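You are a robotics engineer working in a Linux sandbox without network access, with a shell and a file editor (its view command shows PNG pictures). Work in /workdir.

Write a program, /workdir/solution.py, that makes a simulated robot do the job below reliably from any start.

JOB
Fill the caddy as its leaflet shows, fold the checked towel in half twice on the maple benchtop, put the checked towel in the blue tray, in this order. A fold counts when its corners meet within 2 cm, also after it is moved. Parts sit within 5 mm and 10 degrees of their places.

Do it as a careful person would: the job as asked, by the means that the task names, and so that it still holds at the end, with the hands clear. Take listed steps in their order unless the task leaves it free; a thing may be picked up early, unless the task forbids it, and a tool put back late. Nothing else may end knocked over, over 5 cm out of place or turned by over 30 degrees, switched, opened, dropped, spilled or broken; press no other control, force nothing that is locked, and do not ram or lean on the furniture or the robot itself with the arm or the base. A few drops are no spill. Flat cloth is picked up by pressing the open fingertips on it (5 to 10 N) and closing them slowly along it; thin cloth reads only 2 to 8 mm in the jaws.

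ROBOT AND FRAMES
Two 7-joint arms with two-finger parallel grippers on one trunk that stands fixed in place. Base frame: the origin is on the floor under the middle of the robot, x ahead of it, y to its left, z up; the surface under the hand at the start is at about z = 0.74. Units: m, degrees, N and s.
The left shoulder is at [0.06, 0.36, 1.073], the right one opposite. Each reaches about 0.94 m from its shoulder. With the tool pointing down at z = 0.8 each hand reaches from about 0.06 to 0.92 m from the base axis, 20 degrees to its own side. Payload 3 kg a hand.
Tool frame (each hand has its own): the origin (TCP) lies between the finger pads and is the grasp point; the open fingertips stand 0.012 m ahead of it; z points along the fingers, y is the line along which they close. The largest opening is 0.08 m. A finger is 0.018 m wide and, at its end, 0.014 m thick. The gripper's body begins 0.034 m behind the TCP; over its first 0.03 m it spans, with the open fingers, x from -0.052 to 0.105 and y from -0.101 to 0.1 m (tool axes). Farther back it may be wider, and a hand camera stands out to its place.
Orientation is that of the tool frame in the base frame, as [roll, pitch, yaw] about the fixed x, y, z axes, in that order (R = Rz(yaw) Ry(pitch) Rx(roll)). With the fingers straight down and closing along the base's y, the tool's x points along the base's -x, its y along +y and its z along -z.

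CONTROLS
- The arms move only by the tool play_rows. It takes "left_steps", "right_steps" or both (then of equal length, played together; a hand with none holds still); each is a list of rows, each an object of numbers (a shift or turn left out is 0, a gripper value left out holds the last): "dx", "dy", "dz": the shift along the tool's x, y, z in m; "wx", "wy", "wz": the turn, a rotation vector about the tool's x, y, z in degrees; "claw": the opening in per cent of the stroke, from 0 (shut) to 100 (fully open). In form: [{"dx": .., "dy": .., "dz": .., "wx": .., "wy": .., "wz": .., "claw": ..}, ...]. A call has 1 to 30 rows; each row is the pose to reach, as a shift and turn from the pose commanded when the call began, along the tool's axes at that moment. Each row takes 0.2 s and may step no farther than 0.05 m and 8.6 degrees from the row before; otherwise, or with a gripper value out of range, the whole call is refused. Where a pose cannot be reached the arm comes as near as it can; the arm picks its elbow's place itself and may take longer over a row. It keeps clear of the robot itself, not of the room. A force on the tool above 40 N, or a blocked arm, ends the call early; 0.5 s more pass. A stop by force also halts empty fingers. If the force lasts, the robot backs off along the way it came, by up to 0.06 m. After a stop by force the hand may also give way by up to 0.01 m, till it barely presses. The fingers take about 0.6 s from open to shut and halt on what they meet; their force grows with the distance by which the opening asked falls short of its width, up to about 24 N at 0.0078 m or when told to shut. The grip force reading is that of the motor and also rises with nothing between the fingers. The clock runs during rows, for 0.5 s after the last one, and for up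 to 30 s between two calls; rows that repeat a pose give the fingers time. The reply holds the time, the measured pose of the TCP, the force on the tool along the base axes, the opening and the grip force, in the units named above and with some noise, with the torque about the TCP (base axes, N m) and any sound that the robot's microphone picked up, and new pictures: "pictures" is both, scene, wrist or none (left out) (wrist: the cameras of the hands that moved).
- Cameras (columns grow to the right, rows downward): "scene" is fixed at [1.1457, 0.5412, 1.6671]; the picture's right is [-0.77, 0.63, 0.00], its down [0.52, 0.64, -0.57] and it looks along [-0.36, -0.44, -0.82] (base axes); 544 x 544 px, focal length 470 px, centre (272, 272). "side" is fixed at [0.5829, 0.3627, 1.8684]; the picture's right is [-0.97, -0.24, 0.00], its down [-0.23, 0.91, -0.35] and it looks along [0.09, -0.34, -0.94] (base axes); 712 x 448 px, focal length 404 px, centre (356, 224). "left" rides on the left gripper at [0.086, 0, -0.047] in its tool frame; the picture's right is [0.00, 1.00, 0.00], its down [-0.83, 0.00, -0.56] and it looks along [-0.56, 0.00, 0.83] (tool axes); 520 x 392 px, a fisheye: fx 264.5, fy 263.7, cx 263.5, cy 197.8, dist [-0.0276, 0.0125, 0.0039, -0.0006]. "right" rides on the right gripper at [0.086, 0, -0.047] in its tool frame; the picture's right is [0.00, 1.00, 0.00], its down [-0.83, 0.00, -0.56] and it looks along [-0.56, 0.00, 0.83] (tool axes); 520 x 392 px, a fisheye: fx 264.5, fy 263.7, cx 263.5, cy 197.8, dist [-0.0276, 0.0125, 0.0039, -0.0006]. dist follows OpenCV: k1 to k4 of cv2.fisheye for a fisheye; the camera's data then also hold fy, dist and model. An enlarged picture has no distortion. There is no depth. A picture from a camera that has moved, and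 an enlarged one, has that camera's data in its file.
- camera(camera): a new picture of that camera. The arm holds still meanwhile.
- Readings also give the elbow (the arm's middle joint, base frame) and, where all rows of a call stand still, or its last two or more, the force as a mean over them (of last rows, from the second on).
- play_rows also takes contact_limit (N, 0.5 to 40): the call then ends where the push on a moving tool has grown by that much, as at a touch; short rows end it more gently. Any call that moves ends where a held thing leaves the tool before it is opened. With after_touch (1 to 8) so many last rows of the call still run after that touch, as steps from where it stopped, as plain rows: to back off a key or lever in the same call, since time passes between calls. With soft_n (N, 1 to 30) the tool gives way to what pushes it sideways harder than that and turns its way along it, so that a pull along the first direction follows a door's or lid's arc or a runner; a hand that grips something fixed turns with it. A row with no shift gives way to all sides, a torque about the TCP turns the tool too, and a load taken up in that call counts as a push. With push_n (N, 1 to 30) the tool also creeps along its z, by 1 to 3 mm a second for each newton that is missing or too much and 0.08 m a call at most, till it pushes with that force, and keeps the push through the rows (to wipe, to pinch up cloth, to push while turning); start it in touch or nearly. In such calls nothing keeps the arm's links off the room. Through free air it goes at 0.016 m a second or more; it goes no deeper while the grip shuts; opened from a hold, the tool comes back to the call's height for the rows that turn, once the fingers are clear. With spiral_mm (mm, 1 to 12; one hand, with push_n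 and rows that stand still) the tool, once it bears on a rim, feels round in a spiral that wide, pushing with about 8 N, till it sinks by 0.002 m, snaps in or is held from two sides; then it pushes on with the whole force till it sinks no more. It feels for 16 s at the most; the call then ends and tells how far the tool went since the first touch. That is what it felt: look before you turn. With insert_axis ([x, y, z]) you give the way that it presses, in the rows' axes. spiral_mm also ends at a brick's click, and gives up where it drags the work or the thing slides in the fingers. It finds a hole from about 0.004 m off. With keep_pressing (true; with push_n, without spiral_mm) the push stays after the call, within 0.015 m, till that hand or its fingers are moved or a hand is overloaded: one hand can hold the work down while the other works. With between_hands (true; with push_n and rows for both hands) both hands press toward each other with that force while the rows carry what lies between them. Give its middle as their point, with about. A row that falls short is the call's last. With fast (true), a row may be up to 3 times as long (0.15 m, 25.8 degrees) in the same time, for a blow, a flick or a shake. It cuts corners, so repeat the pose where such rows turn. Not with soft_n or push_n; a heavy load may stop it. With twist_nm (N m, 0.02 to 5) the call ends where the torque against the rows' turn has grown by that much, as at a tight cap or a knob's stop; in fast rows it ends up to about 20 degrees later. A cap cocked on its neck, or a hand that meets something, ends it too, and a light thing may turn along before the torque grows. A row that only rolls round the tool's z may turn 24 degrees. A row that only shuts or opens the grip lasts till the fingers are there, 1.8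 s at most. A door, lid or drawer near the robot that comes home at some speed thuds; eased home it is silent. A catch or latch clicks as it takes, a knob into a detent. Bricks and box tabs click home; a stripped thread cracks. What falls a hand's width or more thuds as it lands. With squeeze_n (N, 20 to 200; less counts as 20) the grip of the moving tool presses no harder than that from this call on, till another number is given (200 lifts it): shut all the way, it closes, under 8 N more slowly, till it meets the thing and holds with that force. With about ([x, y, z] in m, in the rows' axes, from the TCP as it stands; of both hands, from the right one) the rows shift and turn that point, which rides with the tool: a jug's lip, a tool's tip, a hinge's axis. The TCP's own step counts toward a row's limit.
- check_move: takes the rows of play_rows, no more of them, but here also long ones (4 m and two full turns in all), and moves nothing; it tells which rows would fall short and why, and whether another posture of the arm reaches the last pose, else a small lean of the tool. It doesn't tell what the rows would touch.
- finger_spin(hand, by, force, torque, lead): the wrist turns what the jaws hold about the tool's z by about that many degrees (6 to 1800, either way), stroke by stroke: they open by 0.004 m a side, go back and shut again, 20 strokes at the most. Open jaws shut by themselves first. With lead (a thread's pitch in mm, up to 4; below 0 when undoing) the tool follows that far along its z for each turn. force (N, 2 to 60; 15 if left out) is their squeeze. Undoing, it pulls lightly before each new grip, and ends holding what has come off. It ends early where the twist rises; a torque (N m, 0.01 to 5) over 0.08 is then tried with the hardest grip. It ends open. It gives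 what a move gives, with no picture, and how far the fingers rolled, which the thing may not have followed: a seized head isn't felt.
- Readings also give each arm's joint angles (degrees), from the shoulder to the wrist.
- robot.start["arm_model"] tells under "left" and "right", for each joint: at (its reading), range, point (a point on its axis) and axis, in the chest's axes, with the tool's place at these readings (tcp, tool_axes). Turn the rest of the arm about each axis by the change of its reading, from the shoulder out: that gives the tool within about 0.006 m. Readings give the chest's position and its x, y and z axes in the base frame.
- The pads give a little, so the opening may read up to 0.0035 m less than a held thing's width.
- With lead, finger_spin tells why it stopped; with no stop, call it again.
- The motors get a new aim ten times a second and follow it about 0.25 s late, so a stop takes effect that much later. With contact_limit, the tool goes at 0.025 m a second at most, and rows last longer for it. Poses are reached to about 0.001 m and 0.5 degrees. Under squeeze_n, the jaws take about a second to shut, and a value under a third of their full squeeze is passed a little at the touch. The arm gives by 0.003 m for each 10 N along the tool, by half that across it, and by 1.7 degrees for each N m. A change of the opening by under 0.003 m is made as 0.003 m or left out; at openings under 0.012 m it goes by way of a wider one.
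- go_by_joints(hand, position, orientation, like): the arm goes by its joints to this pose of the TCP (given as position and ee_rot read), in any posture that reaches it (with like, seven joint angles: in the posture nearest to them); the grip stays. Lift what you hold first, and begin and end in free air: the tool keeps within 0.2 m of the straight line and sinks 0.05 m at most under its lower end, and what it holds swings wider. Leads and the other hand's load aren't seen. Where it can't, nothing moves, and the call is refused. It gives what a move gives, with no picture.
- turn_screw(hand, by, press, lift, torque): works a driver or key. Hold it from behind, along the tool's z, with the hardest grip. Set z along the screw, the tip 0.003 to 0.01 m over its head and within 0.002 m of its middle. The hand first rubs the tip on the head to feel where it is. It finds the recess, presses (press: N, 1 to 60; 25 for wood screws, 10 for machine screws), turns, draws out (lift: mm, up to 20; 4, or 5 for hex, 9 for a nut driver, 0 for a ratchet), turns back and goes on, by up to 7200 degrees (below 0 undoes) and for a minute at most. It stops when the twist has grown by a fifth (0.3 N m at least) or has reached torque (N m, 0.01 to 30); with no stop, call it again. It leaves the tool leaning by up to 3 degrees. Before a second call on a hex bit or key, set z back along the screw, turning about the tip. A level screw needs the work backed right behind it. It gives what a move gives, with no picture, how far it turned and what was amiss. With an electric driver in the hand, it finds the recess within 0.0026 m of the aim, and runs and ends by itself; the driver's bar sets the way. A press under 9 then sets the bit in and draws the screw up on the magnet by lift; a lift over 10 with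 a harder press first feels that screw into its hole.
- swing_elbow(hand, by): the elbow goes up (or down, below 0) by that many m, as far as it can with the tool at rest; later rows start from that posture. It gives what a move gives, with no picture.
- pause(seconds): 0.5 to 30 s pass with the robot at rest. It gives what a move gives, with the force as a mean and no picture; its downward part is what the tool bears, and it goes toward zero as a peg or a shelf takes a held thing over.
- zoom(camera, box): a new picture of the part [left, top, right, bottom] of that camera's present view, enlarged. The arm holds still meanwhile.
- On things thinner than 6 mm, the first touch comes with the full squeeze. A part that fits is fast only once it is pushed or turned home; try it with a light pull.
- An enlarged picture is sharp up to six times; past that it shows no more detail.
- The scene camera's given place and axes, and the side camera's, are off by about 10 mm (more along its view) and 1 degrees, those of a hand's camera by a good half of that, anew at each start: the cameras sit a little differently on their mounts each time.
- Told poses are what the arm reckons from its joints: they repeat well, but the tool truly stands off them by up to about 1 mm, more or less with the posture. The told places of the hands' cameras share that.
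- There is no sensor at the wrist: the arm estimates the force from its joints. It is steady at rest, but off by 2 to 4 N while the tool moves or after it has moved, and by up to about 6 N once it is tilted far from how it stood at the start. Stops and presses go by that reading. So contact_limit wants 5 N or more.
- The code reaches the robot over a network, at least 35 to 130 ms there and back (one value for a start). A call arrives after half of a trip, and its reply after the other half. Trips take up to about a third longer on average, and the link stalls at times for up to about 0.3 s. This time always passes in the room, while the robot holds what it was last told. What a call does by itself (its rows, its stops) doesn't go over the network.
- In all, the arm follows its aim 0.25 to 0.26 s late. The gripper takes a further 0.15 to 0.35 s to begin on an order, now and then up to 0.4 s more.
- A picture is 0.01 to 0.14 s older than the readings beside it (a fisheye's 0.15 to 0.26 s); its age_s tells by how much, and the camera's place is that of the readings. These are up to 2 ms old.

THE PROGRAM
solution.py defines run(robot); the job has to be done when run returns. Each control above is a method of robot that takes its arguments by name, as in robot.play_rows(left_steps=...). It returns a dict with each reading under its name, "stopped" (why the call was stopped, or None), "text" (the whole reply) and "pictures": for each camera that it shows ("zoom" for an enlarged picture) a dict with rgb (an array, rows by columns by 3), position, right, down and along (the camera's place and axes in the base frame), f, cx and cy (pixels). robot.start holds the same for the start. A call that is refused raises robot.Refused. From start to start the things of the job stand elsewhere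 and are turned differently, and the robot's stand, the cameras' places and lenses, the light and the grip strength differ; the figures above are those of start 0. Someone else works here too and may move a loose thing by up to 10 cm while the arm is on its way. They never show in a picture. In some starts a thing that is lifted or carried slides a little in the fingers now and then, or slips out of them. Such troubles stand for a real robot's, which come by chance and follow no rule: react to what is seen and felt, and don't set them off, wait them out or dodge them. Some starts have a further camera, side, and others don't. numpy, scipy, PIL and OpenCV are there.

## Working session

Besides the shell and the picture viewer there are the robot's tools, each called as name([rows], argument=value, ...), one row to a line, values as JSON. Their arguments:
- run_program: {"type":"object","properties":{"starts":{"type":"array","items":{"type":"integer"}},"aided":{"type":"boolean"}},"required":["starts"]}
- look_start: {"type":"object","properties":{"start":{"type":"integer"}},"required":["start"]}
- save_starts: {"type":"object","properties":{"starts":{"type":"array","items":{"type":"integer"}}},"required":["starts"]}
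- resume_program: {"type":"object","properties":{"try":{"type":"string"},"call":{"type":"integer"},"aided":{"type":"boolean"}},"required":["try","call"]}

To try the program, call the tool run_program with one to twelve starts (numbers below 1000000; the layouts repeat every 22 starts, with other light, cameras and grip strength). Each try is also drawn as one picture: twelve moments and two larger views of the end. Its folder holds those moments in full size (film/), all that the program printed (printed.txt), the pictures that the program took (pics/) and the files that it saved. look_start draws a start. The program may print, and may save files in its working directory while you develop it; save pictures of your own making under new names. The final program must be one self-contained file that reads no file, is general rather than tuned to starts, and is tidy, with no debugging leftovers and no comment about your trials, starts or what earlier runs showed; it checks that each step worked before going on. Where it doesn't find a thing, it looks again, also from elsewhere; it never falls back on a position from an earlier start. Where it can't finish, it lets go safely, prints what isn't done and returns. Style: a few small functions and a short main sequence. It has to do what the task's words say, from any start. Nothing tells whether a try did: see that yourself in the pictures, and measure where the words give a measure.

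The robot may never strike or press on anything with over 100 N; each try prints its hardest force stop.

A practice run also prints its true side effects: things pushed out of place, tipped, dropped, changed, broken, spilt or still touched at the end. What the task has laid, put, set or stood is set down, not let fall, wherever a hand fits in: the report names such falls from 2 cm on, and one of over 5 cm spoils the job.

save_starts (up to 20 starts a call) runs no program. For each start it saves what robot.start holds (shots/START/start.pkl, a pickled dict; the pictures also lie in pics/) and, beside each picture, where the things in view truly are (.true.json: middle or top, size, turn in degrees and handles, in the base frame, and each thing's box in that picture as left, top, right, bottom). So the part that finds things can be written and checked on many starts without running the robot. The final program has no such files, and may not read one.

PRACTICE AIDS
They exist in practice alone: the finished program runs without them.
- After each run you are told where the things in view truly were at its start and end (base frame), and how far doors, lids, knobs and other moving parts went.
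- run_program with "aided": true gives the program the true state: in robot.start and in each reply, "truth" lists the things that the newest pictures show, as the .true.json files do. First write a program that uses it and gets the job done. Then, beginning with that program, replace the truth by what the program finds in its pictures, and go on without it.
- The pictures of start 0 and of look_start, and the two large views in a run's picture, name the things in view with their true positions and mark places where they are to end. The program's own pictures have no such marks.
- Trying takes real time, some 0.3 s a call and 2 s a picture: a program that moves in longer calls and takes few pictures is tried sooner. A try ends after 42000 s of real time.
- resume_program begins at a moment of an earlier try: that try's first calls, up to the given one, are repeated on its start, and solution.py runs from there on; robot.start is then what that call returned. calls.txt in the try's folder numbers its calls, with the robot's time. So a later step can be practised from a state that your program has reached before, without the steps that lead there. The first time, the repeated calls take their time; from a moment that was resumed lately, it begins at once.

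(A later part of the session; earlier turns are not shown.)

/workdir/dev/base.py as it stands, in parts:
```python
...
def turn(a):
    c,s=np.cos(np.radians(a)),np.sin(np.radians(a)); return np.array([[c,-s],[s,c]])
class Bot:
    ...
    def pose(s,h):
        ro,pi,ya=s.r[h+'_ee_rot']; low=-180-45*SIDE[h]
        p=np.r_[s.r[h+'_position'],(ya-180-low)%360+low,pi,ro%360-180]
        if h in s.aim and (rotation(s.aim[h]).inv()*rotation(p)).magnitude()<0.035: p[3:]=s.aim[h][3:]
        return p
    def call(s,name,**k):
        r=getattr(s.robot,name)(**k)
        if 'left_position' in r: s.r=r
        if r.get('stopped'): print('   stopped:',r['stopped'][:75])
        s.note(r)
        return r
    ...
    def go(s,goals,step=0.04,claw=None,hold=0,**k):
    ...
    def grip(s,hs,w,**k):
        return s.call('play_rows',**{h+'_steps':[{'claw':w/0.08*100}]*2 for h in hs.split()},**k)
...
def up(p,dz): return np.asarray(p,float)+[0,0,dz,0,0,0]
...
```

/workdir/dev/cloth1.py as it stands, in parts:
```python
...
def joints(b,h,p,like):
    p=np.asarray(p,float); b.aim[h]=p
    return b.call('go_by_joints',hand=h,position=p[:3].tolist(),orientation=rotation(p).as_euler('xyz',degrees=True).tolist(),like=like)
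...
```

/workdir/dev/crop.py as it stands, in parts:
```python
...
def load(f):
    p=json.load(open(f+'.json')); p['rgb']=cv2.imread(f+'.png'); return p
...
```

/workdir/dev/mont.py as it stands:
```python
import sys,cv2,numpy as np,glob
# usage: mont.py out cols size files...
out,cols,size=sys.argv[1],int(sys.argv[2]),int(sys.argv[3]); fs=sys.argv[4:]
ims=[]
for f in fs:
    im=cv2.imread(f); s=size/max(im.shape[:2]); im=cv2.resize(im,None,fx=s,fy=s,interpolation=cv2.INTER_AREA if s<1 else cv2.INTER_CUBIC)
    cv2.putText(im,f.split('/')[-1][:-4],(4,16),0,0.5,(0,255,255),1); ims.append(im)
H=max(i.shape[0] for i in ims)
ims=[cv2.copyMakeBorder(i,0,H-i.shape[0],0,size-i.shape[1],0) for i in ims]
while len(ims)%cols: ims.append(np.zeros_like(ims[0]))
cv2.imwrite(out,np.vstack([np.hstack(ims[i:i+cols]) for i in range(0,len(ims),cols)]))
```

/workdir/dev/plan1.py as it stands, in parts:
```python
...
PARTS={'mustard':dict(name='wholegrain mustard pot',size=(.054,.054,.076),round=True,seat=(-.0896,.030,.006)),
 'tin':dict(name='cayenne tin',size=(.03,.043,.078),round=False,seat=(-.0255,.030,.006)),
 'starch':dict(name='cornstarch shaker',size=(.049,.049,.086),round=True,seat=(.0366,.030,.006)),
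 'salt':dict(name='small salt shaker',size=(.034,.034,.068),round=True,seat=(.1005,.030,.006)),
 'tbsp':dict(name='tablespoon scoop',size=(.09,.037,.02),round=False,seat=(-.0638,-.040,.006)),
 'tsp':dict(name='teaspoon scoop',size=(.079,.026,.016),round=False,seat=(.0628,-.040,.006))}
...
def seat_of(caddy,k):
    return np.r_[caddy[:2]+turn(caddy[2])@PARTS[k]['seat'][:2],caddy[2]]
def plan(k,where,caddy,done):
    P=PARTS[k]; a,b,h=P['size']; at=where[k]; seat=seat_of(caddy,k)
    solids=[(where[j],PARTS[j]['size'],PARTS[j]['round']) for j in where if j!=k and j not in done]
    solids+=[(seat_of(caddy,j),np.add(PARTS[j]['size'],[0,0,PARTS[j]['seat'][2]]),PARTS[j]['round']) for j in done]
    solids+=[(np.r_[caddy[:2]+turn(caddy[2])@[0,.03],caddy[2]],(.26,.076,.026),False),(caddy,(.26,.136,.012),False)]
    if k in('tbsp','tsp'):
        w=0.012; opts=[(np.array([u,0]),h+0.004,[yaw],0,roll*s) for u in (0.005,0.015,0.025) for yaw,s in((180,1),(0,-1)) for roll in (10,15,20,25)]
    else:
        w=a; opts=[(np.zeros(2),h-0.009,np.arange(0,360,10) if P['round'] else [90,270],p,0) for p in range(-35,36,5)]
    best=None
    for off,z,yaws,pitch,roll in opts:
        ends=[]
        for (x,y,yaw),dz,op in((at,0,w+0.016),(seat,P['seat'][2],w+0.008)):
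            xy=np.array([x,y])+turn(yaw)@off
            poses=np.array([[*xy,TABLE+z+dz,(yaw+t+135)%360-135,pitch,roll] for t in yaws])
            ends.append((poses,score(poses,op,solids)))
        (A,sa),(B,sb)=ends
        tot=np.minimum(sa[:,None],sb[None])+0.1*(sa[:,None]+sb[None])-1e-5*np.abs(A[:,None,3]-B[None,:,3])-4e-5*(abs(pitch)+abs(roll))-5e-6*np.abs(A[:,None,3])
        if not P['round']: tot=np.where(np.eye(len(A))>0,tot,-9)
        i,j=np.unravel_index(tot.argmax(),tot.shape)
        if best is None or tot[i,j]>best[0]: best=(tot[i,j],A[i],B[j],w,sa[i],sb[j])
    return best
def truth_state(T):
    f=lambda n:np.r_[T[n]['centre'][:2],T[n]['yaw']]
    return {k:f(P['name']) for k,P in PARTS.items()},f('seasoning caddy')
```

run_program(starts=[0,1,2], aided=true)

```text
start 0: the program ran to its end; ended at 113 s after 94 calls; force stops 0; side effects: none; picture: runs/040_start0/film.png
truly, at the start (base frame, m): seasoning caddy middle [0.854, -0.351, 0.753], turned -96.0 degrees; wholegrain mustard pot middle [0.711, -0.284, 0.778], turned -96.0 degrees; cayenne tin middle [0.701, -0.11, 0.779], turned -48.0 degrees; cornstarch shaker middle [0.715, -0.362, 0.783], turned -67.0 degrees; small salt shaker middle [0.79, -0.112, 0.774], turned -52.0 degrees; tablespoon scoop middle [0.592, -0.322, 0.75], turned -74.0 degrees; teaspoon scoop middle [0.576, -0.168, 0.748], turned -74.0 degrees; checked towel middle [0.767, 0.066, 0.745], its own corners [[0.588, 0.21, 0.744], [0.809, 0.107, 0.763], [0.916, -0.11, 0.741], [0.9, 0.207, 0.741]], 65% lying open; maple benchtop top [0.93, 0.0, 0.74], turned -90.0 degrees; linen tray top [0.786, 0.396, 0.744], turned -85.0 degrees; blue tray middle [0.786, 0.396, 0.75], turned -85.0 degrees
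truly, at the end (base frame, m): seasoning caddy middle [0.853, -0.351, 0.753], turned -96.0 degrees; wholegrain mustard pot middle [0.892, -0.264, 0.784], turned -89.0 degrees; cayenne tin middle [0.886, -0.328, 0.785], turned -96.0 degrees; cornstarch shaker middle [0.879, -0.391, 0.789], turned -64.0 degrees; small salt shaker middle [0.871, -0.453, 0.78], turned -47.0 degrees; tablespoon scoop middle [0.821, -0.283, 0.756], turned -96.0 degrees; teaspoon scoop middle [0.808, -0.408, 0.754], turned -96.0 degrees; checked towel middle [0.767, 0.066, 0.745], its own corners [[0.588, 0.21, 0.744], [0.809, 0.107, 0.763], [0.916, -0.11, 0.741], [0.9, 0.207, 0.741]], 65% lying open; maple benchtop top [0.93, 0.0, 0.74], turned -90.0 degrees; linen tray top [0.786, 0.396, 0.744], turned -85.0 degrees; blue tray middle [0.786, 0.396, 0.75], turned -85.0 degrees
mustard [-36.  20.   0.] 0.012 0.012 [0, 0, -29, -60, 0] [0, 0, -29, -60, 0] [0, 0, -35, -62, 2] 0.0525 24.0
     seat 6 [-1.  2.] 0.746 0 8.0
tin [42. 10.  0.] 0.012 0.004 [-1, 0, -30, -90, 1] [0, 0, -29, -90, 1] [0, 0, -29, -90, 1] 0.0304 24.1
     seat 0 [-1.  1.] 0.746 0 0.0
starch [53. 20.  0.] 0.012 0.012 [1, 0, -34, -120, 0] [0, 1, -34, -120, 0] [1, 0, -36, -118, 0] 0.0482 23.7
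     seat 2 [-0.  1.] 0.746 0 32.0
salt [48. 25.  0.] 0.012 0.012 [0, 0, -25, -100, 0] [-1, 1, -25, -100, 1] [0, 1, -28, -100, 0] 0.0297 23.8
     seat 2 [-0.  1.] 0.746 0 50.0
tbsp [-74.   0. -20.] 0.012 -0.001 [-5, 2, -14, 0, 1] [-5, 1, -14, 0, 1] [-5, 2, -14, 0, 1] 0.0112 24.0
     seat 2 [1. 0.] 0.746 0 0.0
tsp [-74.   0. -10.] 0.012 -0.002 [-25, 1, -13, 0, 1] [-26, 0, -12, 0, 1] [-26, 0, -13, 1, 0] 0.0112 24.1
     seat 2 [1. 1.] 0.746 0 0.0
145.48705053329468

start 1: the program ran to its end; ended at 136 s after 107 calls; force stops 0; side effects: none; picture: runs/040_start1/film.png
truly, at the start (base frame, m): seasoning caddy middle [0.838, -0.261, 0.753], turned -85.0 degrees; wholegrain mustard pot middle [0.705, -0.28, 0.778], turned -72.0 degrees; cayenne tin middle [0.695, -0.071, 0.779], turned -66.0 degrees; cornstarch shaker middle [0.713, -0.38, 0.783], turned -80.0 degrees; small salt shaker middle [0.694, -0.204, 0.774], turned -77.0 degrees; tablespoon scoop middle [0.626, -0.34, 0.75], turned -76.0 degrees; teaspoon scoop middle [0.616, -0.163, 0.748], turned -85.0 degrees; checked towel middle [0.767, 0.066, 0.745], its own corners [[0.588, 0.21, 0.744], [0.809, 0.107, 0.763], [0.916, -0.11, 0.741], [0.9, 0.207, 0.741]], 65% lying open; maple benchtop top [0.93, 0.0, 0.74], turned -90.0 degrees; linen tray top [0.862, 0.413, 0.744], turned -119.0 degrees
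truly, at the end (base frame, m): seasoning caddy middle [0.838, -0.261, 0.753], turned -85.0 degrees; wholegrain mustard pot middle [0.86, -0.169, 0.784], turned -65.0 degrees; cayenne tin middle [0.865, -0.233, 0.785], turned -85.0 degrees; cornstarch shaker middle [0.87, -0.294, 0.789], turned -85.0 degrees; small salt shaker middle [0.876, -0.358, 0.78], turned -74.0 degrees; tablespoon scoop middle [0.794, -0.2, 0.756], turned -85.0 degrees; teaspoon scoop middle [0.804, -0.327, 0.754], turned -84.0 degrees; checked towel middle [0.767, 0.066, 0.745], its own corners [[0.588, 0.21, 0.744], [0.809, 0.107, 0.763], [0.916, -0.11, 0.741], [0.9, 0.207, 0.741]], 65% lying open; maple benchtop top [0.93, 0.0, 0.74], turned -90.0 degrees; linen tray top [0.862, 0.413, 0.744], turned -119.0 degrees
mustard [-32.  15.   0.] 0.012 0.012 [0, 1, -29, -40, 0] [0, 1, -29, -40, 0] [0, 1, -29, -40, 0] 0.0524 39.6
     seat 0 [-0.  0.] 0.746 0 20.0
tin [24. 10.  0.] 0.012 0.004 [0, -1, -28, -90, 1] [0, 0, -29, -91, 1] [0, 0, -28, -90, 1] 0.0304 40.2
     seat -1 [-1. -0.] 0.746 0 0.0
starch [-50.  20.   0.] 0.012 0.012 [-1, 1, -33, -30, 0] [-1, 1, -33, -30, 0] [-1, 1, -34, -29, 0] 0.0481 39.8
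     seat 0 [-1.  1.] 0.746 0 0.0
salt [63. 30.  0.] 0.012 0.012 [1, 0, -25, -140, 1] [0, -1, -24, -140, 1] [0, -1, -24, -139, 1] 0.0299 39.7
     seat 0 [-1.  1.] 0.746 0 11.0
tbsp [-76.   0. -20.] 0.012 -0.001 [72, -34, -13, 4, 0] [74, -34, -114, 4, 0] [202, -199, -33, 13, 0] 0.0 31.5
  LOST at 93.2 0.09999999999999998 [  0.793  -0.206   0.783 -85.      0.    -20.   ] {'name': 'tablespoon scoop', 'centre': [0.612, -0.424, 0.75], 'size': [0.09, 0.037, 0.02], 'yaw': -72.0, 'tilt': 0, 'foot_top_z': [0.74, 0.76]}
tbsp [-72.   0. -20.] 0.012 -0.001 [-6, 2, -13, 0, 1] [-6, 2, -12, 0, 1] [-7, 2, -13, 0, 1] 0.0112 39.9
     seat 3 [1. 1.] 0.746 0 0.0
tsp [-85.   0. -10.] 0.012 -0.002 [-25, 2, -11, 0, 0] [-25, 2, -11, -1, 1] [-25, 2, -12, 0, 0] 0.011 39.9
     seat 1 [0. 0.] 0.746 0 1.0
160.23927688598633

start 2: the program ran to its end; ended at 110 s after 94 calls; force stops 1, the hardest at 45 N; side effects: none; picture: runs/040_start2/film.png
truly, at the start (base frame, m): seasoning caddy middle [0.846, -0.319, 0.753], turned -87.0 degrees; wholegrain mustard pot middle [0.698, -0.28, 0.778], turned -85.0 degrees; cayenne tin middle [0.778, -0.135, 0.779], turned -55.0 degrees; cornstarch shaker middle [0.716, -0.409, 0.783], turned -77.0 degrees; small salt shaker middle [0.7, -0.209, 0.774], turned -97.0 degrees; tablespoon scoop middle [0.637, -0.378, 0.75], turned -100.0 degrees; teaspoon scoop middle [0.608, -0.05, 0.748], turned -96.0 degrees; checked towel middle [0.767, 0.066, 0.745], its own corners [[0.588, 0.21, 0.744], [0.809, 0.107, 0.763], [0.916, -0.11, 0.741], [0.9, 0.207, 0.741]], 65% lying open; maple benchtop top [0.93, 0.0, 0.74], turned -90.0 degrees; linen tray top [0.789, 0.417, 0.744], turned -80.0 degrees
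truly, at the end (base frame, m): seasoning caddy middle [0.846, -0.319, 0.753], turned -87.0 degrees; wholegrain mustard pot middle [0.872, -0.228, 0.784], turned -87.0 degrees; cayenne tin middle [0.874, -0.291, 0.785], turned -87.0 degrees; cornstarch shaker middle [0.718, -0.409, 0.783], turned -77.0 degrees; small salt shaker middle [0.881, -0.417, 0.78], turned -97.0 degrees; tablespoon scoop middle [0.804, -0.258, 0.756], turned -88.0 degrees; teaspoon scoop middle [0.808, -0.383, 0.754], turned -89.0 degrees; checked towel middle [0.767, 0.066, 0.745], its own corners [[0.588, 0.21, 0.744], [0.809, 0.107, 0.763], [0.916, -0.11, 0.741], [0.9, 0.207, 0.741]], 65% lying open; maple benchtop top [0.93, 0.0, 0.74], turned -90.0 degrees; linen tray top [0.789, 0.417, 0.744], turned -80.0 degrees
mustard [45. 15.  0.] 0.012 0.012 [0, 0, -29, -130, 0] [0, 0, -30, -130, 1] [1, -1, -29, -129, 0] 0.0523 44.2
     seat 0 [ 1. -0.] 0.746 0 0.0
tin [35. 10.  0.] 0.012 0.004 [0, 0, -29, -90, 0] [0, 0, -29, -90, 1] [1, 0, -29, -90, 1] 0.0305 43.6
     seat 0 [-1.  1.] 0.746 0 0.0
   stopped: stopped in row 4 (right hand): the held thing left the tool; the commanded 
starch [-57.  20.   0.] 0.012 0.012 [1, 0, -34, -20, 0] [2, 2, -124, -21, 0] [2, 2, -124, -21, 0] 0.0127 0.0
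     seat -5 [-160.  -56.] 0.74 0 9.0
salt [53. 25.  0.] 0.012 0.011 [0, -1, -25, -150, 0] [0, -1, -25, -150, 0] [1, 0, -25, -150, 0] 0.0295 44.0
     seat 0 [-0.  1.] 0.746 0 -10.0
tbsp [80.  0. 20.] 0.012 -0.001 [6, -3, -16, -180, 1] [5, -3, -15, -180, 2] [6, -3, -16, -180, 1] 0.011 44.1
     seat 7 [ 1. -1.] 0.746 0 -1.0
SHORT right [ 0.81064992 -0.40877311  0.778      93.          0.         10.        ] [ 0.8089 -0.4099  0.8009 93.2    -0.5     6.2   ] [0.63877106]
tsp [84.  0. 10.] 0.012 -0.002 [25, -2, -12, -180, 0] [24, -2, -11, -180, 1] [24, 0, -12, -180, 3] 0.011 44.2
     seat 35 [-1.  1.] 0.746 0 -2.0
138.01615405082703
```

View /workdir/runs/040_start2/film.png

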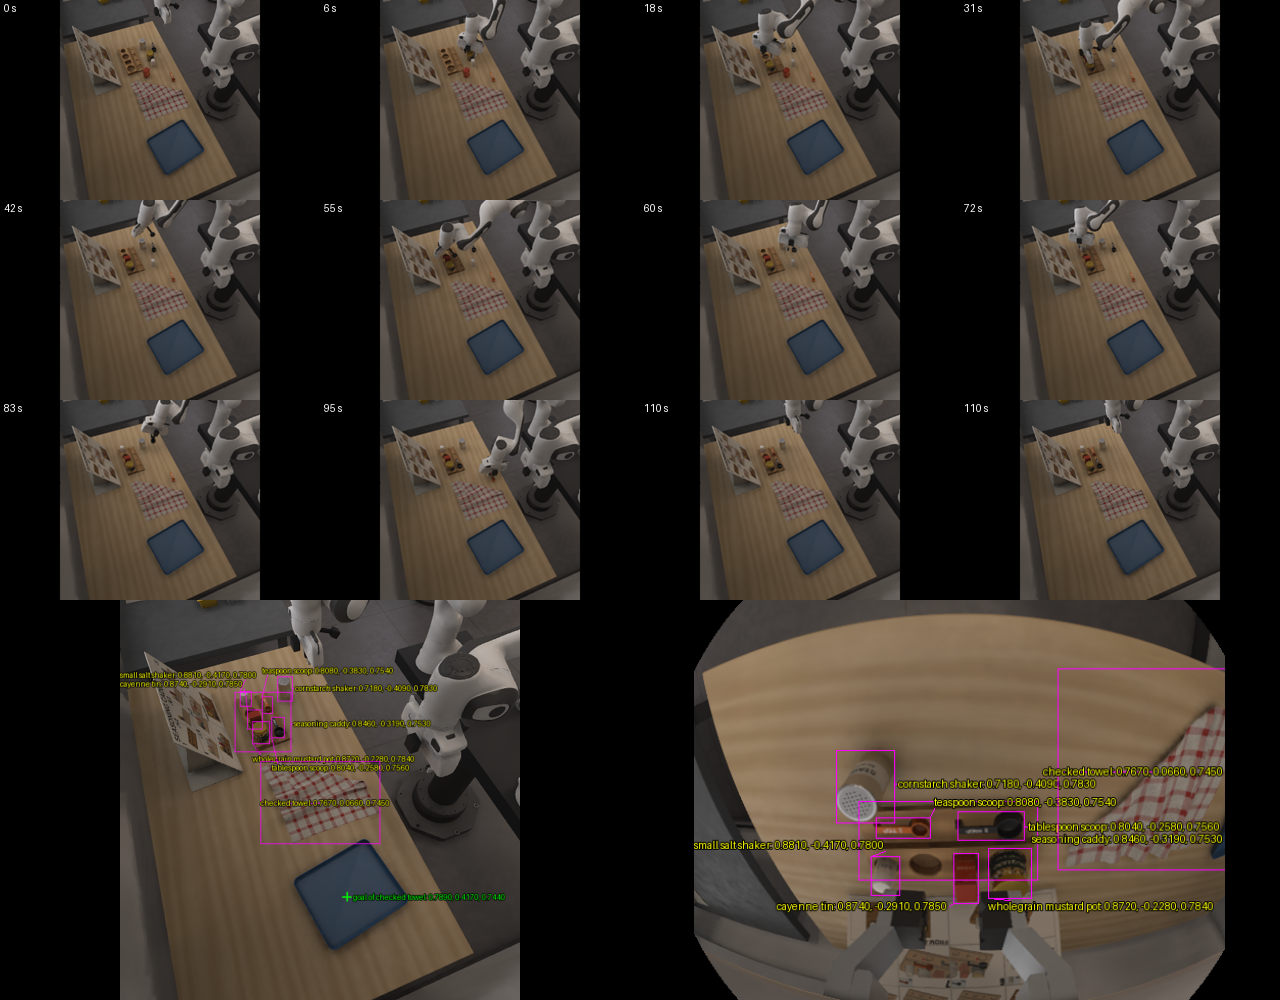

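```bash
cd /workdir && cat runs/040_start2/printed.txt | head -3; tail -32 runs/040_start2/calls.txt | tr '\n' ';'; ls runs/040_start2/pics/*.png | tail -12
```

```text
mustard [45. 15.  0.] 0.012 0.012 [0, 0, -29, -130, 0] [0, 0, -30, -130, 1] [1, -1, -29, -129, 0] 0.0523 44.2
     seat 0 [ 1. -0.] 0.746 0 0.0
tin [35. 10.  0.] 0.012 0.004 [0, 0, -29, -90, 0] [0, 0, -29, -90, 1] [1, 0, -29, -90, 1] 0.0305 43.6
63 75.2 s camera;64 77.8 s play_rows;65 77.9 s camera;66 79.2 s play_rows;67 80.2 s play_rows;68 81.6 s play_rows;69 81.6 s camera;70 83.0 s play_rows;71 83.1 s camera;72 86.2 s play_rows;73 86.3 s camera;74 87.6 s play_rows;75 88.9 s play_rows;76 90.5 s play_rows;77 90.5 s camera;78 90.6 s camera;79 92.6 s play_rows;80 92.7 s camera;81 93.8 s play_rows;82 95.0 s play_rows;83 96.3 s play_rows;84 96.4 s camera;85 98.0 s play_rows;86 98.0 s camera;87 102.6 s play_rows;88 102.7 s camera;89 103.6 s play_rows;90 104.9 s play_rows;91 106.5 s play_rows;92 106.6 s camera;93 109.9 s play_rows;94 110.0 s camera;runs/040_start2/pics/078_right.png
runs/040_start2/pics/082_right.png
runs/040_start2/pics/085_right.png
runs/040_start2/pics/087_right.png
runs/040_start2/pics/092_right.png
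runs/040_start2/pics/093_right.png
runs/040_start2/pics/095_right.png
runs/040_start2/pics/100_right.png
runs/040_start2/pics/102_right.png
runs/040_start2/pics/105_right.png
runs/040_start2/pics/109_right.png
runs/040_start2/pics/112_scene.png
```

```bash
cd /workdir
python dev/mont.py view/m.png 5 320 $(for i in 0 1 2 3 4 5 6 7 8 9 10 11 12 13 14 15 16 17 18 19; do echo shots/$i/pics/000_right.png; done)
```

```text
(no output)
```

View /workdir/view/m.png

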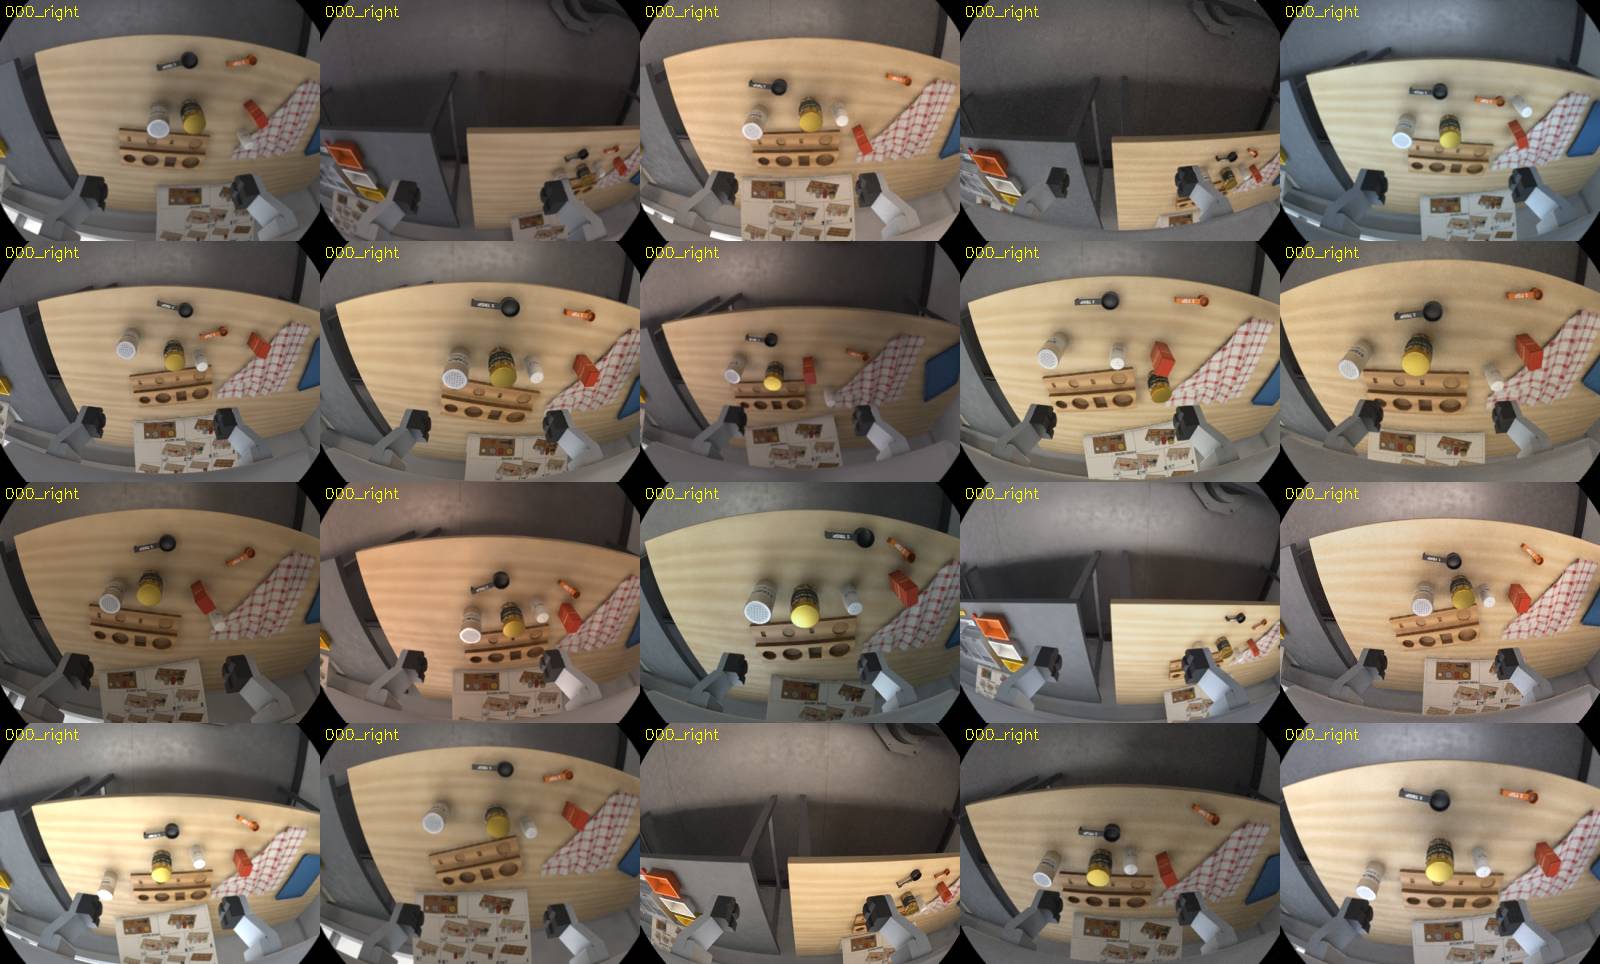

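```bash
cd /workdir && python - <<'EOF'
import pickle,numpy as np
for i in range(22):
    s=pickle.load(open(f'shots/{i}/start.pkl','rb'))
    print(i,*[(np.round(s[h+'_position'],2).tolist(),np.round(s[h+'_ee_rot']).astype(int).tolist(),np.round(s[h+'_joint angles']).astype(int).tolist()[::2]) for h in('left','right')]) if i in(0,1,3,7,13,17,18) else 0
print({k:v for k,v in s['pictures']['left'].items() if k!='rgb'}); print(s.keys())
EOF
cat > dev/e36.py <<'EOF'
import io,contextlib
HOME={'right':[0,0,0,125,0,58,0],'left':[0,0,0,125,0,58,0]}
SURVEY={'right':[[0.72,-0.32,1.03,-80,-15,0],[0.68,-0.27,1.0,0,-10,0],[0.72,-0.22,1.03,90,-15,0],[0.72,-0.27,1.0,170,-20,0]],
        'left':[[0.70,0.39,1.0,0,-10,0],[0.74,0.33,1.02,-90,-15,0],[0.72,0.38,1.0,-175,-20,0],[0.70,0.05,1.0,-180,-20,0],[0.62,-0.10,1.0,-180,-20,0],[0.66,0.05,1.0,0,-10,0]]}
DATA=[]
def fill(b):
    h='right'; done=[]; last={}
    def see(tag,k=None,cam='right'):
        r=b.call('camera',camera=cam)
        DATA.append(dict(tag=tag,k=k,cam=cam,view=r['pictures'][cam],truth=dict(b.T),pos=b.r.get(cam+'_position'),rot=b.r.get(cam+'_ee_rot'),done=list(done)))
        for n,t in b.T.items():
            if 'centre' not in t: continue
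            s=np.r_[t['centre'],t.get('yaw',0)/1000,t.get('tilt',0)/1000]
            if n in last and np.abs(s-last[n]).max()>0.004 and (k is None or n!=PARTS[k]['name'] or tag in('hover','close','grip')): print('  MOVED',tag,b.r['t'],n[:9],last[n][:2],s)
            last[n]=s
        if k:
            t=b.T[PARTS[k]['name']]; p=b.pose(h)
            return np.r_[(turn(-p[3])@(t['centre'][:2]-p[:2]))*1000,(t['centre'][2]-p[2])*1000,t['yaw']-p[3],t['tilt']].round(0).astype(int)
    b.call('camera',camera='scene')
    joints(b,'right',[0.5,-0.45,1.03,0,0,0],HOME['right']); joints(b,'left',[0.5,0.42,1.03,0,0,0],HOME['left'])
    for s in ('left','right'):
        for p in SURVEY[s]: b.go({s:[p]},hold=2); see('survey',cam=s)
        if s=='left': b.go({s:[[0.5,0.42,1.03,0,0,0]]})
    for k,P in PARTS.items():
      for attempt in range(3):
        where,caddy=truth_state(b.T)
        _,A,B,w,sa,sb=plan(k,where,caddy,done)
        b.go({h:[np.r_[A[:2],0.93,A[3:]]]},claw=min(w+0.016,0.08),hold=2)
        see('hover',k)
        if np.abs(truth_state(b.T)[0][k]-where[k])[:2].max()>0.003: continue
        b.go({h:[up(A,0.04)]},step=0.02,hold=2); see('close',k)
        if np.abs(truth_state(b.T)[0][k]-where[k])[:2].max()>0.003: b.go({h:[np.r_[A[:2],0.93,A[3:]]]}); continue
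        b.go({h:[A]},step=0.005,contact_limit=8)
        b.grip(h,0); r0=see('grip',k)
        lift=0.105
        r=b.go({h:[up(A,lift)]},step=0.015); z=b.pose(h)[2]-A[2]
        if not r['stopped']: r=b.go({h:[up(B,lift-0.006),up(B,0.035 if w>0.02 else 0.02)]},step=0.025,hold=2)
        r2=see('over',k)
        if r['stopped'] or abs(b.r['right_gripper_width']-w)>0.006:
            t=b.T[P['name']]; print('  LOST',k,r0,b.r['t'],round(z,3),b.pose(h).round(3)[:3],t['centre'],t['tilt']); b.go({h:[np.r_[b.pose(h)[:2],0.95,b.pose(h)[3:]],SURVEY[h][1]]},hold=2); see('lost'); 
            if b.T[P['name']]['tilt']<10: continue
            break
        if np.abs(r2-r0).max()>2: print('  SLID',k,A[3:],r0,r2-r0)
        with contextlib.redirect_stdout(io.StringIO()): b.go({h:[up(B,-0.005)]},step=0.004,contact_limit=6)
        dz=b.pose(h)[2]-B[2]
        b.grip(h,w+0.008)
        b.go({h:[np.r_[B[:2],0.93,B[3:]]]},step=0.02,hold=2)
        done.append(k); see('set',k); t=b.T[P['name']]; s=seat_of(truth_state(b.T)[1],k); e=(t['centre'][:2]-s[:2])*1000
        if abs(dz)>0.003 or np.abs(e).max()>2 or t['foot_top_z'][0]>0.747 or min(sa,sb)<-0.003: print('     seat',k,round(dz*1000),e.round(),t['foot_top_z'][0],t['tilt'],round(sa,3),round(sb,3))
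        break
    for p in SURVEY[h][1:3]: b.go({h:[p]},hold=2); see('end')
    b.go({h:[[0.66,0.03,1.0,0,-10,0]]},hold=2); see('towel')
def run(robot):
    b=Bot(robot); t0=time.time()
    try: fill(b)
    finally: pickle.dump(DATA,open('data.pkl','wb'))
    print(round(time.time()-t0))
EOF
cat dev/base.py dev/cloth1.py dev/plan1.py dev/e36.py > solution.py
```

```text
0 ([0.52, 0.19, 1.04], [180, 0, 180], [15, 5, 1, 20]) ([0.59, -0.35, 1.06], [-180, 0, 180], [2, -1, 0, 1])
1 ([0.48, 0.23, 1.0], [180, 0, 180], [10, 7, 2, 16]) ([0.35, -0.66, 1.03], [180, 0, -180], [-46, 0, 0, -46])
3 ([0.64, 0.18, 1.04], [-180, 0, 180], [13, 4, -1, 18]) ([0.34, -0.67, 1.0], [-180, 0, 180], [-49, 1, 0, -48])
7 ([0.52, 0.15, 1.04], [180, 0, 180], [20, 5, 0, 24]) ([0.51, -0.22, 1.09], [180, 0, 180], [10, 7, 2, 16])
13 ([0.63, 0.16, 0.98], [180, 0, -180], [15, 5, -2, 20]) ([0.35, -0.66, 1.07], [180, 0, 180], [-46, 0, 0, -46])
17 ([0.54, 0.18, 1.02], [-180, 0, 180], [14, 7, 0, 20]) ([0.35, -0.67, 1.0], [-180, 0, -180], [-48, 1, 0, -47])
18 ([0.5, 0.2, 0.99], [-180, 0, 180], [14, 5, 1, 19]) ([0.54, -0.23, 1.0], [-180, 0, -180], [10, 5, 0, 15])
{'position': array([0.4404, 0.2012, 1.0428]), 'right': array([ 5.e-04,  1.e+00, -6.e-04]), 'down': array([ 8.260e-01, -1.000e-04,  5.636e-01]), 'along': array([ 5.636e-01, -7.000e-04, -8.261e-01]), 'f': 264.5, 'cx': 263.5, 'cy': 197.8, 'fy': 263.7, 'dist': array([-0.0276,  0.0125,  0.0039, -0.0006]), 'model': 'fisheye', 'age_s': 0.236}
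dict_keys(['stopped', 'text', 't', 'left_position', 'left_ee_rot', 'left_contact_force', 'left_torque', 'left_gripper_width', 'left_grip_force', 'left_joint angles', 'left_elbow', 'right_position', 'right_ee_rot', 'right_contact_force', 'right_torque', 'right_gripper_width', 'right_grip_force', 'right_joint angles', 'right_elbow', 'chest position', 'chest axes', 'pictures', 'arm_model'])
```

run_program(starts=[3,4], aided=true)

```text
start 3: the program ran to its end; ended at 182 s after 111 calls; force stops 0; side effects: none; picture: runs/041_start3/film.png
truly, at the start (base frame, m): seasoning caddy middle [0.837, -0.319, 0.753], turned -80.0 degrees; wholegrain mustard pot middle [0.697, -0.28, 0.778], turned -114.0 degrees; cayenne tin middle [0.709, -0.11, 0.779], turned -46.0 degrees; cornstarch shaker middle [0.671, -0.402, 0.783], turned -80.0 degrees; small salt shaker middle [0.681, -0.201, 0.774], turned -84.0 degrees; tablespoon scoop middle [0.606, -0.319, 0.75], turned -92.0 degrees; teaspoon scoop middle [0.603, -0.184, 0.748], turned -118.0 degrees; checked towel middle [0.767, 0.066, 0.745], its own corners [[0.588, 0.21, 0.744], [0.809, 0.107, 0.763], [0.916, -0.11, 0.741], [0.9, 0.207, 0.741]], 65% lying open; maple benchtop top [0.93, 0.0, 0.74], turned -90.0 degrees; linen tray top [0.817, 0.377, 0.744], turned -87.0 degrees; blue tray middle [0.817, 0.377, 0.75], turned -87.0 degrees
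truly, at the end (base frame, m): seasoning caddy middle [0.837, -0.319, 0.753], turned -80.0 degrees; wholegrain mustard pot middle [0.851, -0.226, 0.784], turned -110.0 degrees; cayenne tin middle [0.861, -0.288, 0.785], turned -81.0 degrees; cornstarch shaker middle [0.873, -0.35, 0.789], turned -80.0 degrees; small salt shaker middle [0.666, -0.155, 0.756], turned -174.0 degrees; tablespoon scoop middle [0.787, -0.262, 0.756], turned -81.0 degrees; teaspoon scoop middle [0.809, -0.387, 0.754], turned -80.0 degrees; checked towel middle [0.767, 0.066, 0.745], its own corners [[0.588, 0.21, 0.744], [0.809, 0.107, 0.763], [0.916, -0.11, 0.741], [0.9, 0.207, 0.741]], 65% lying open; maple benchtop top [0.93, 0.0, 0.74], turned -90.0 degrees; linen tray top [0.817, 0.377, 0.744], turned -87.0 degrees; blue tray middle [0.817, 0.377, 0.75], turned -87.0 degrees
   stopped: stopped in row 5 (right hand): the held thing left the tool; the commanded 
  LOST salt [   0    0  -25 -140    0] 122.9 0.061 [ 0.681 -0.201  0.86 ] [0.666, -0.155, 0.756] 92
     seat tbsp 3 [0. 1.] 0.746 0 0.012 -0.001
174

start 4: the program ran to its end; ended at 187 s after 115 calls; force stops 0; side effects: none; picture: runs/041_start4/film.png
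truly, at the start (base frame, m): seasoning caddy middle [0.836, -0.271, 0.753], turned -96.0 degrees; wholegrain mustard pot middle [0.702, -0.275, 0.778], turned -77.0 degrees; cayenne tin middle [0.716, -0.082, 0.779], turned -62.0 degrees; cornstarch shaker middle [0.694, -0.387, 0.783], turned -89.0 degrees; small salt shaker middle [0.63, -0.093, 0.774], turned -111.0 degrees; tablespoon scoop middle [0.604, -0.325, 0.75], turned -93.0 degrees; teaspoon scoop middle [0.629, -0.172, 0.748], turned -95.0 degrees; checked towel middle [0.767, 0.066, 0.745], its own corners [[0.588, 0.21, 0.744], [0.809, 0.107, 0.763], [0.916, -0.11, 0.741], [0.9, 0.207, 0.741]], 65% lying open; maple benchtop top [0.93, 0.0, 0.74], turned -90.0 degrees; linen tray top [0.745, 0.35, 0.744], turned -94.0 degrees; blue tray middle [0.745, 0.35, 0.75], turned -94.0 degrees
truly, at the end (base frame, m): seasoning caddy middle [0.836, -0.271, 0.753], turned -96.0 degrees; wholegrain mustard pot middle [0.875, -0.185, 0.784], turned -72.0 degrees; cayenne tin middle [0.868, -0.248, 0.785], turned -97.0 degrees; cornstarch shaker middle [0.862, -0.311, 0.789], turned -85.0 degrees; small salt shaker middle [0.854, -0.373, 0.78], turned -106.0 degrees; tablespoon scoop middle [0.804, -0.203, 0.756], turned -96.0 degrees; teaspoon scoop middle [0.791, -0.328, 0.754], turned -96.0 degrees; checked towel middle [0.767, 0.066, 0.745], its own corners [[0.588, 0.21, 0.744], [0.809, 0.107, 0.763], [0.916, -0.11, 0.741], [0.9, 0.207, 0.741]], 65% lying open; maple benchtop top [0.93, 0.0, 0.74], turned -90.0 degrees; linen tray top [0.745, 0.35, 0.744], turned -94.0 degrees; blue tray middle [0.745, 0.35, 0.75], turned -94.0 degrees
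  SLID mustard [-7. 20.  0.] [  0   0 -29 -70   0] [-1  0 -1  4  1]
178
```

```bash
cd /workdir && ls runs/041_start3 && cat > dev/dm.py <<'EOF'
import sys,pickle,cv2,numpy as np
# dm.py run tags cols size
D=pickle.load(open(f'runs/{sys.argv[1]}/data.pkl','rb')); tags=sys.argv[2].split(','); cols,size=int(sys.argv[3]),int(sys.argv[4])
ims=[]
for i,d in enumerate(D):
    if d['tag'] in tags or str(i) in tags:
        im=cv2.resize(np.ascontiguousarray(d['view']['rgb'][...,::-1]),(size,size*392//520),interpolation=cv2.INTER_AREA); cv2.putText(im,f"{i} {d['tag']} {d.get('k') or d['cam']}",(4,14),0,0.5,(0,255,255),1); ims.append(im)
while len(ims)%cols: ims.append(ims[0]*0)
cv2.imwrite('view/m.png',np.vstack([np.hstack(ims[i:i+cols]) for i in range(0,len(ims),cols)]))
EOF
python dev/dm.py 041_start3 survey,close,lost,end,towel 5 390
```

```text
calls.txt
data.pkl
film
film.png
pics
printed.txt
solution.py
```

View /workdir/view/m.png

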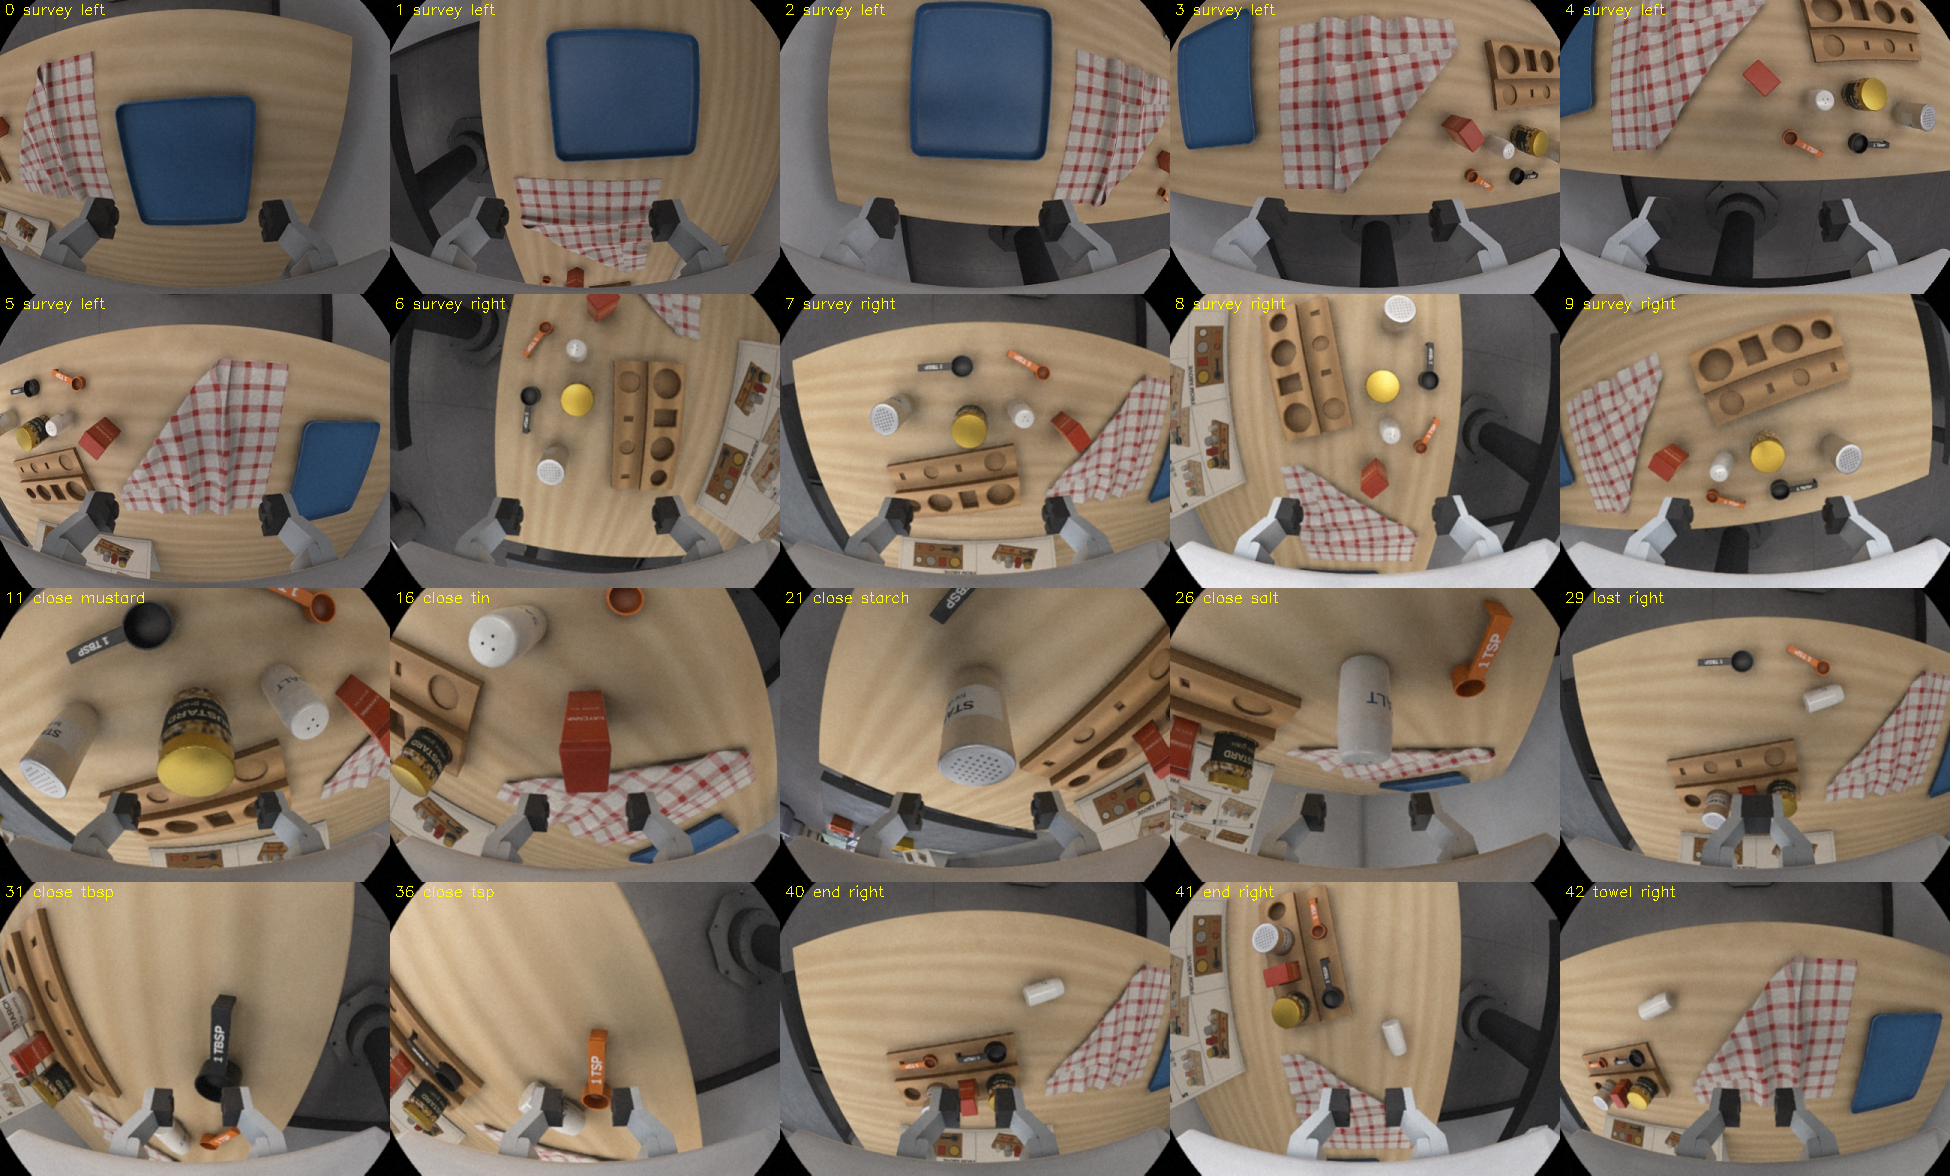

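```bash
cd /workdir
python - <<'EOF'
import re
s=open('dev/plan1.py').read()
s=s.replace("opts=[(np.zeros(2),h-0.009,np.arange(0,360,10) if P['round'] else [90,270],p,0) for p in range(-35,36,5)]","opts=[(np.zeros(2),h-d,np.arange(0,360,10) if P['round'] else [90,270],p,0) for p in range(-35,36,5) for d in (0.009,0.013,0.017)]")
s=s.replace("-5e-6*np.abs(A[:,None,3])","-5e-6*np.abs(A[:,None,3])+0.4*(h-z)*(w>0.02)")
open('dev/plan1.py','w').write(s)
s=open('dev/e36.py').read()
s=s.replace("lift=0.105\n","lift=0.105\n        if np.ptp([sa,sb,0.004])>0.01: print('  tight',k,round(sa,3),round(sb,3),round(A[2]-0.74,3)) if w>0.02 else 0\n")
open('dev/e36.py','w').write(s)
EOF
cat dev/base.py dev/cloth1.py dev/plan1.py dev/e36.py > solution.py
```

```text
(no output)
```

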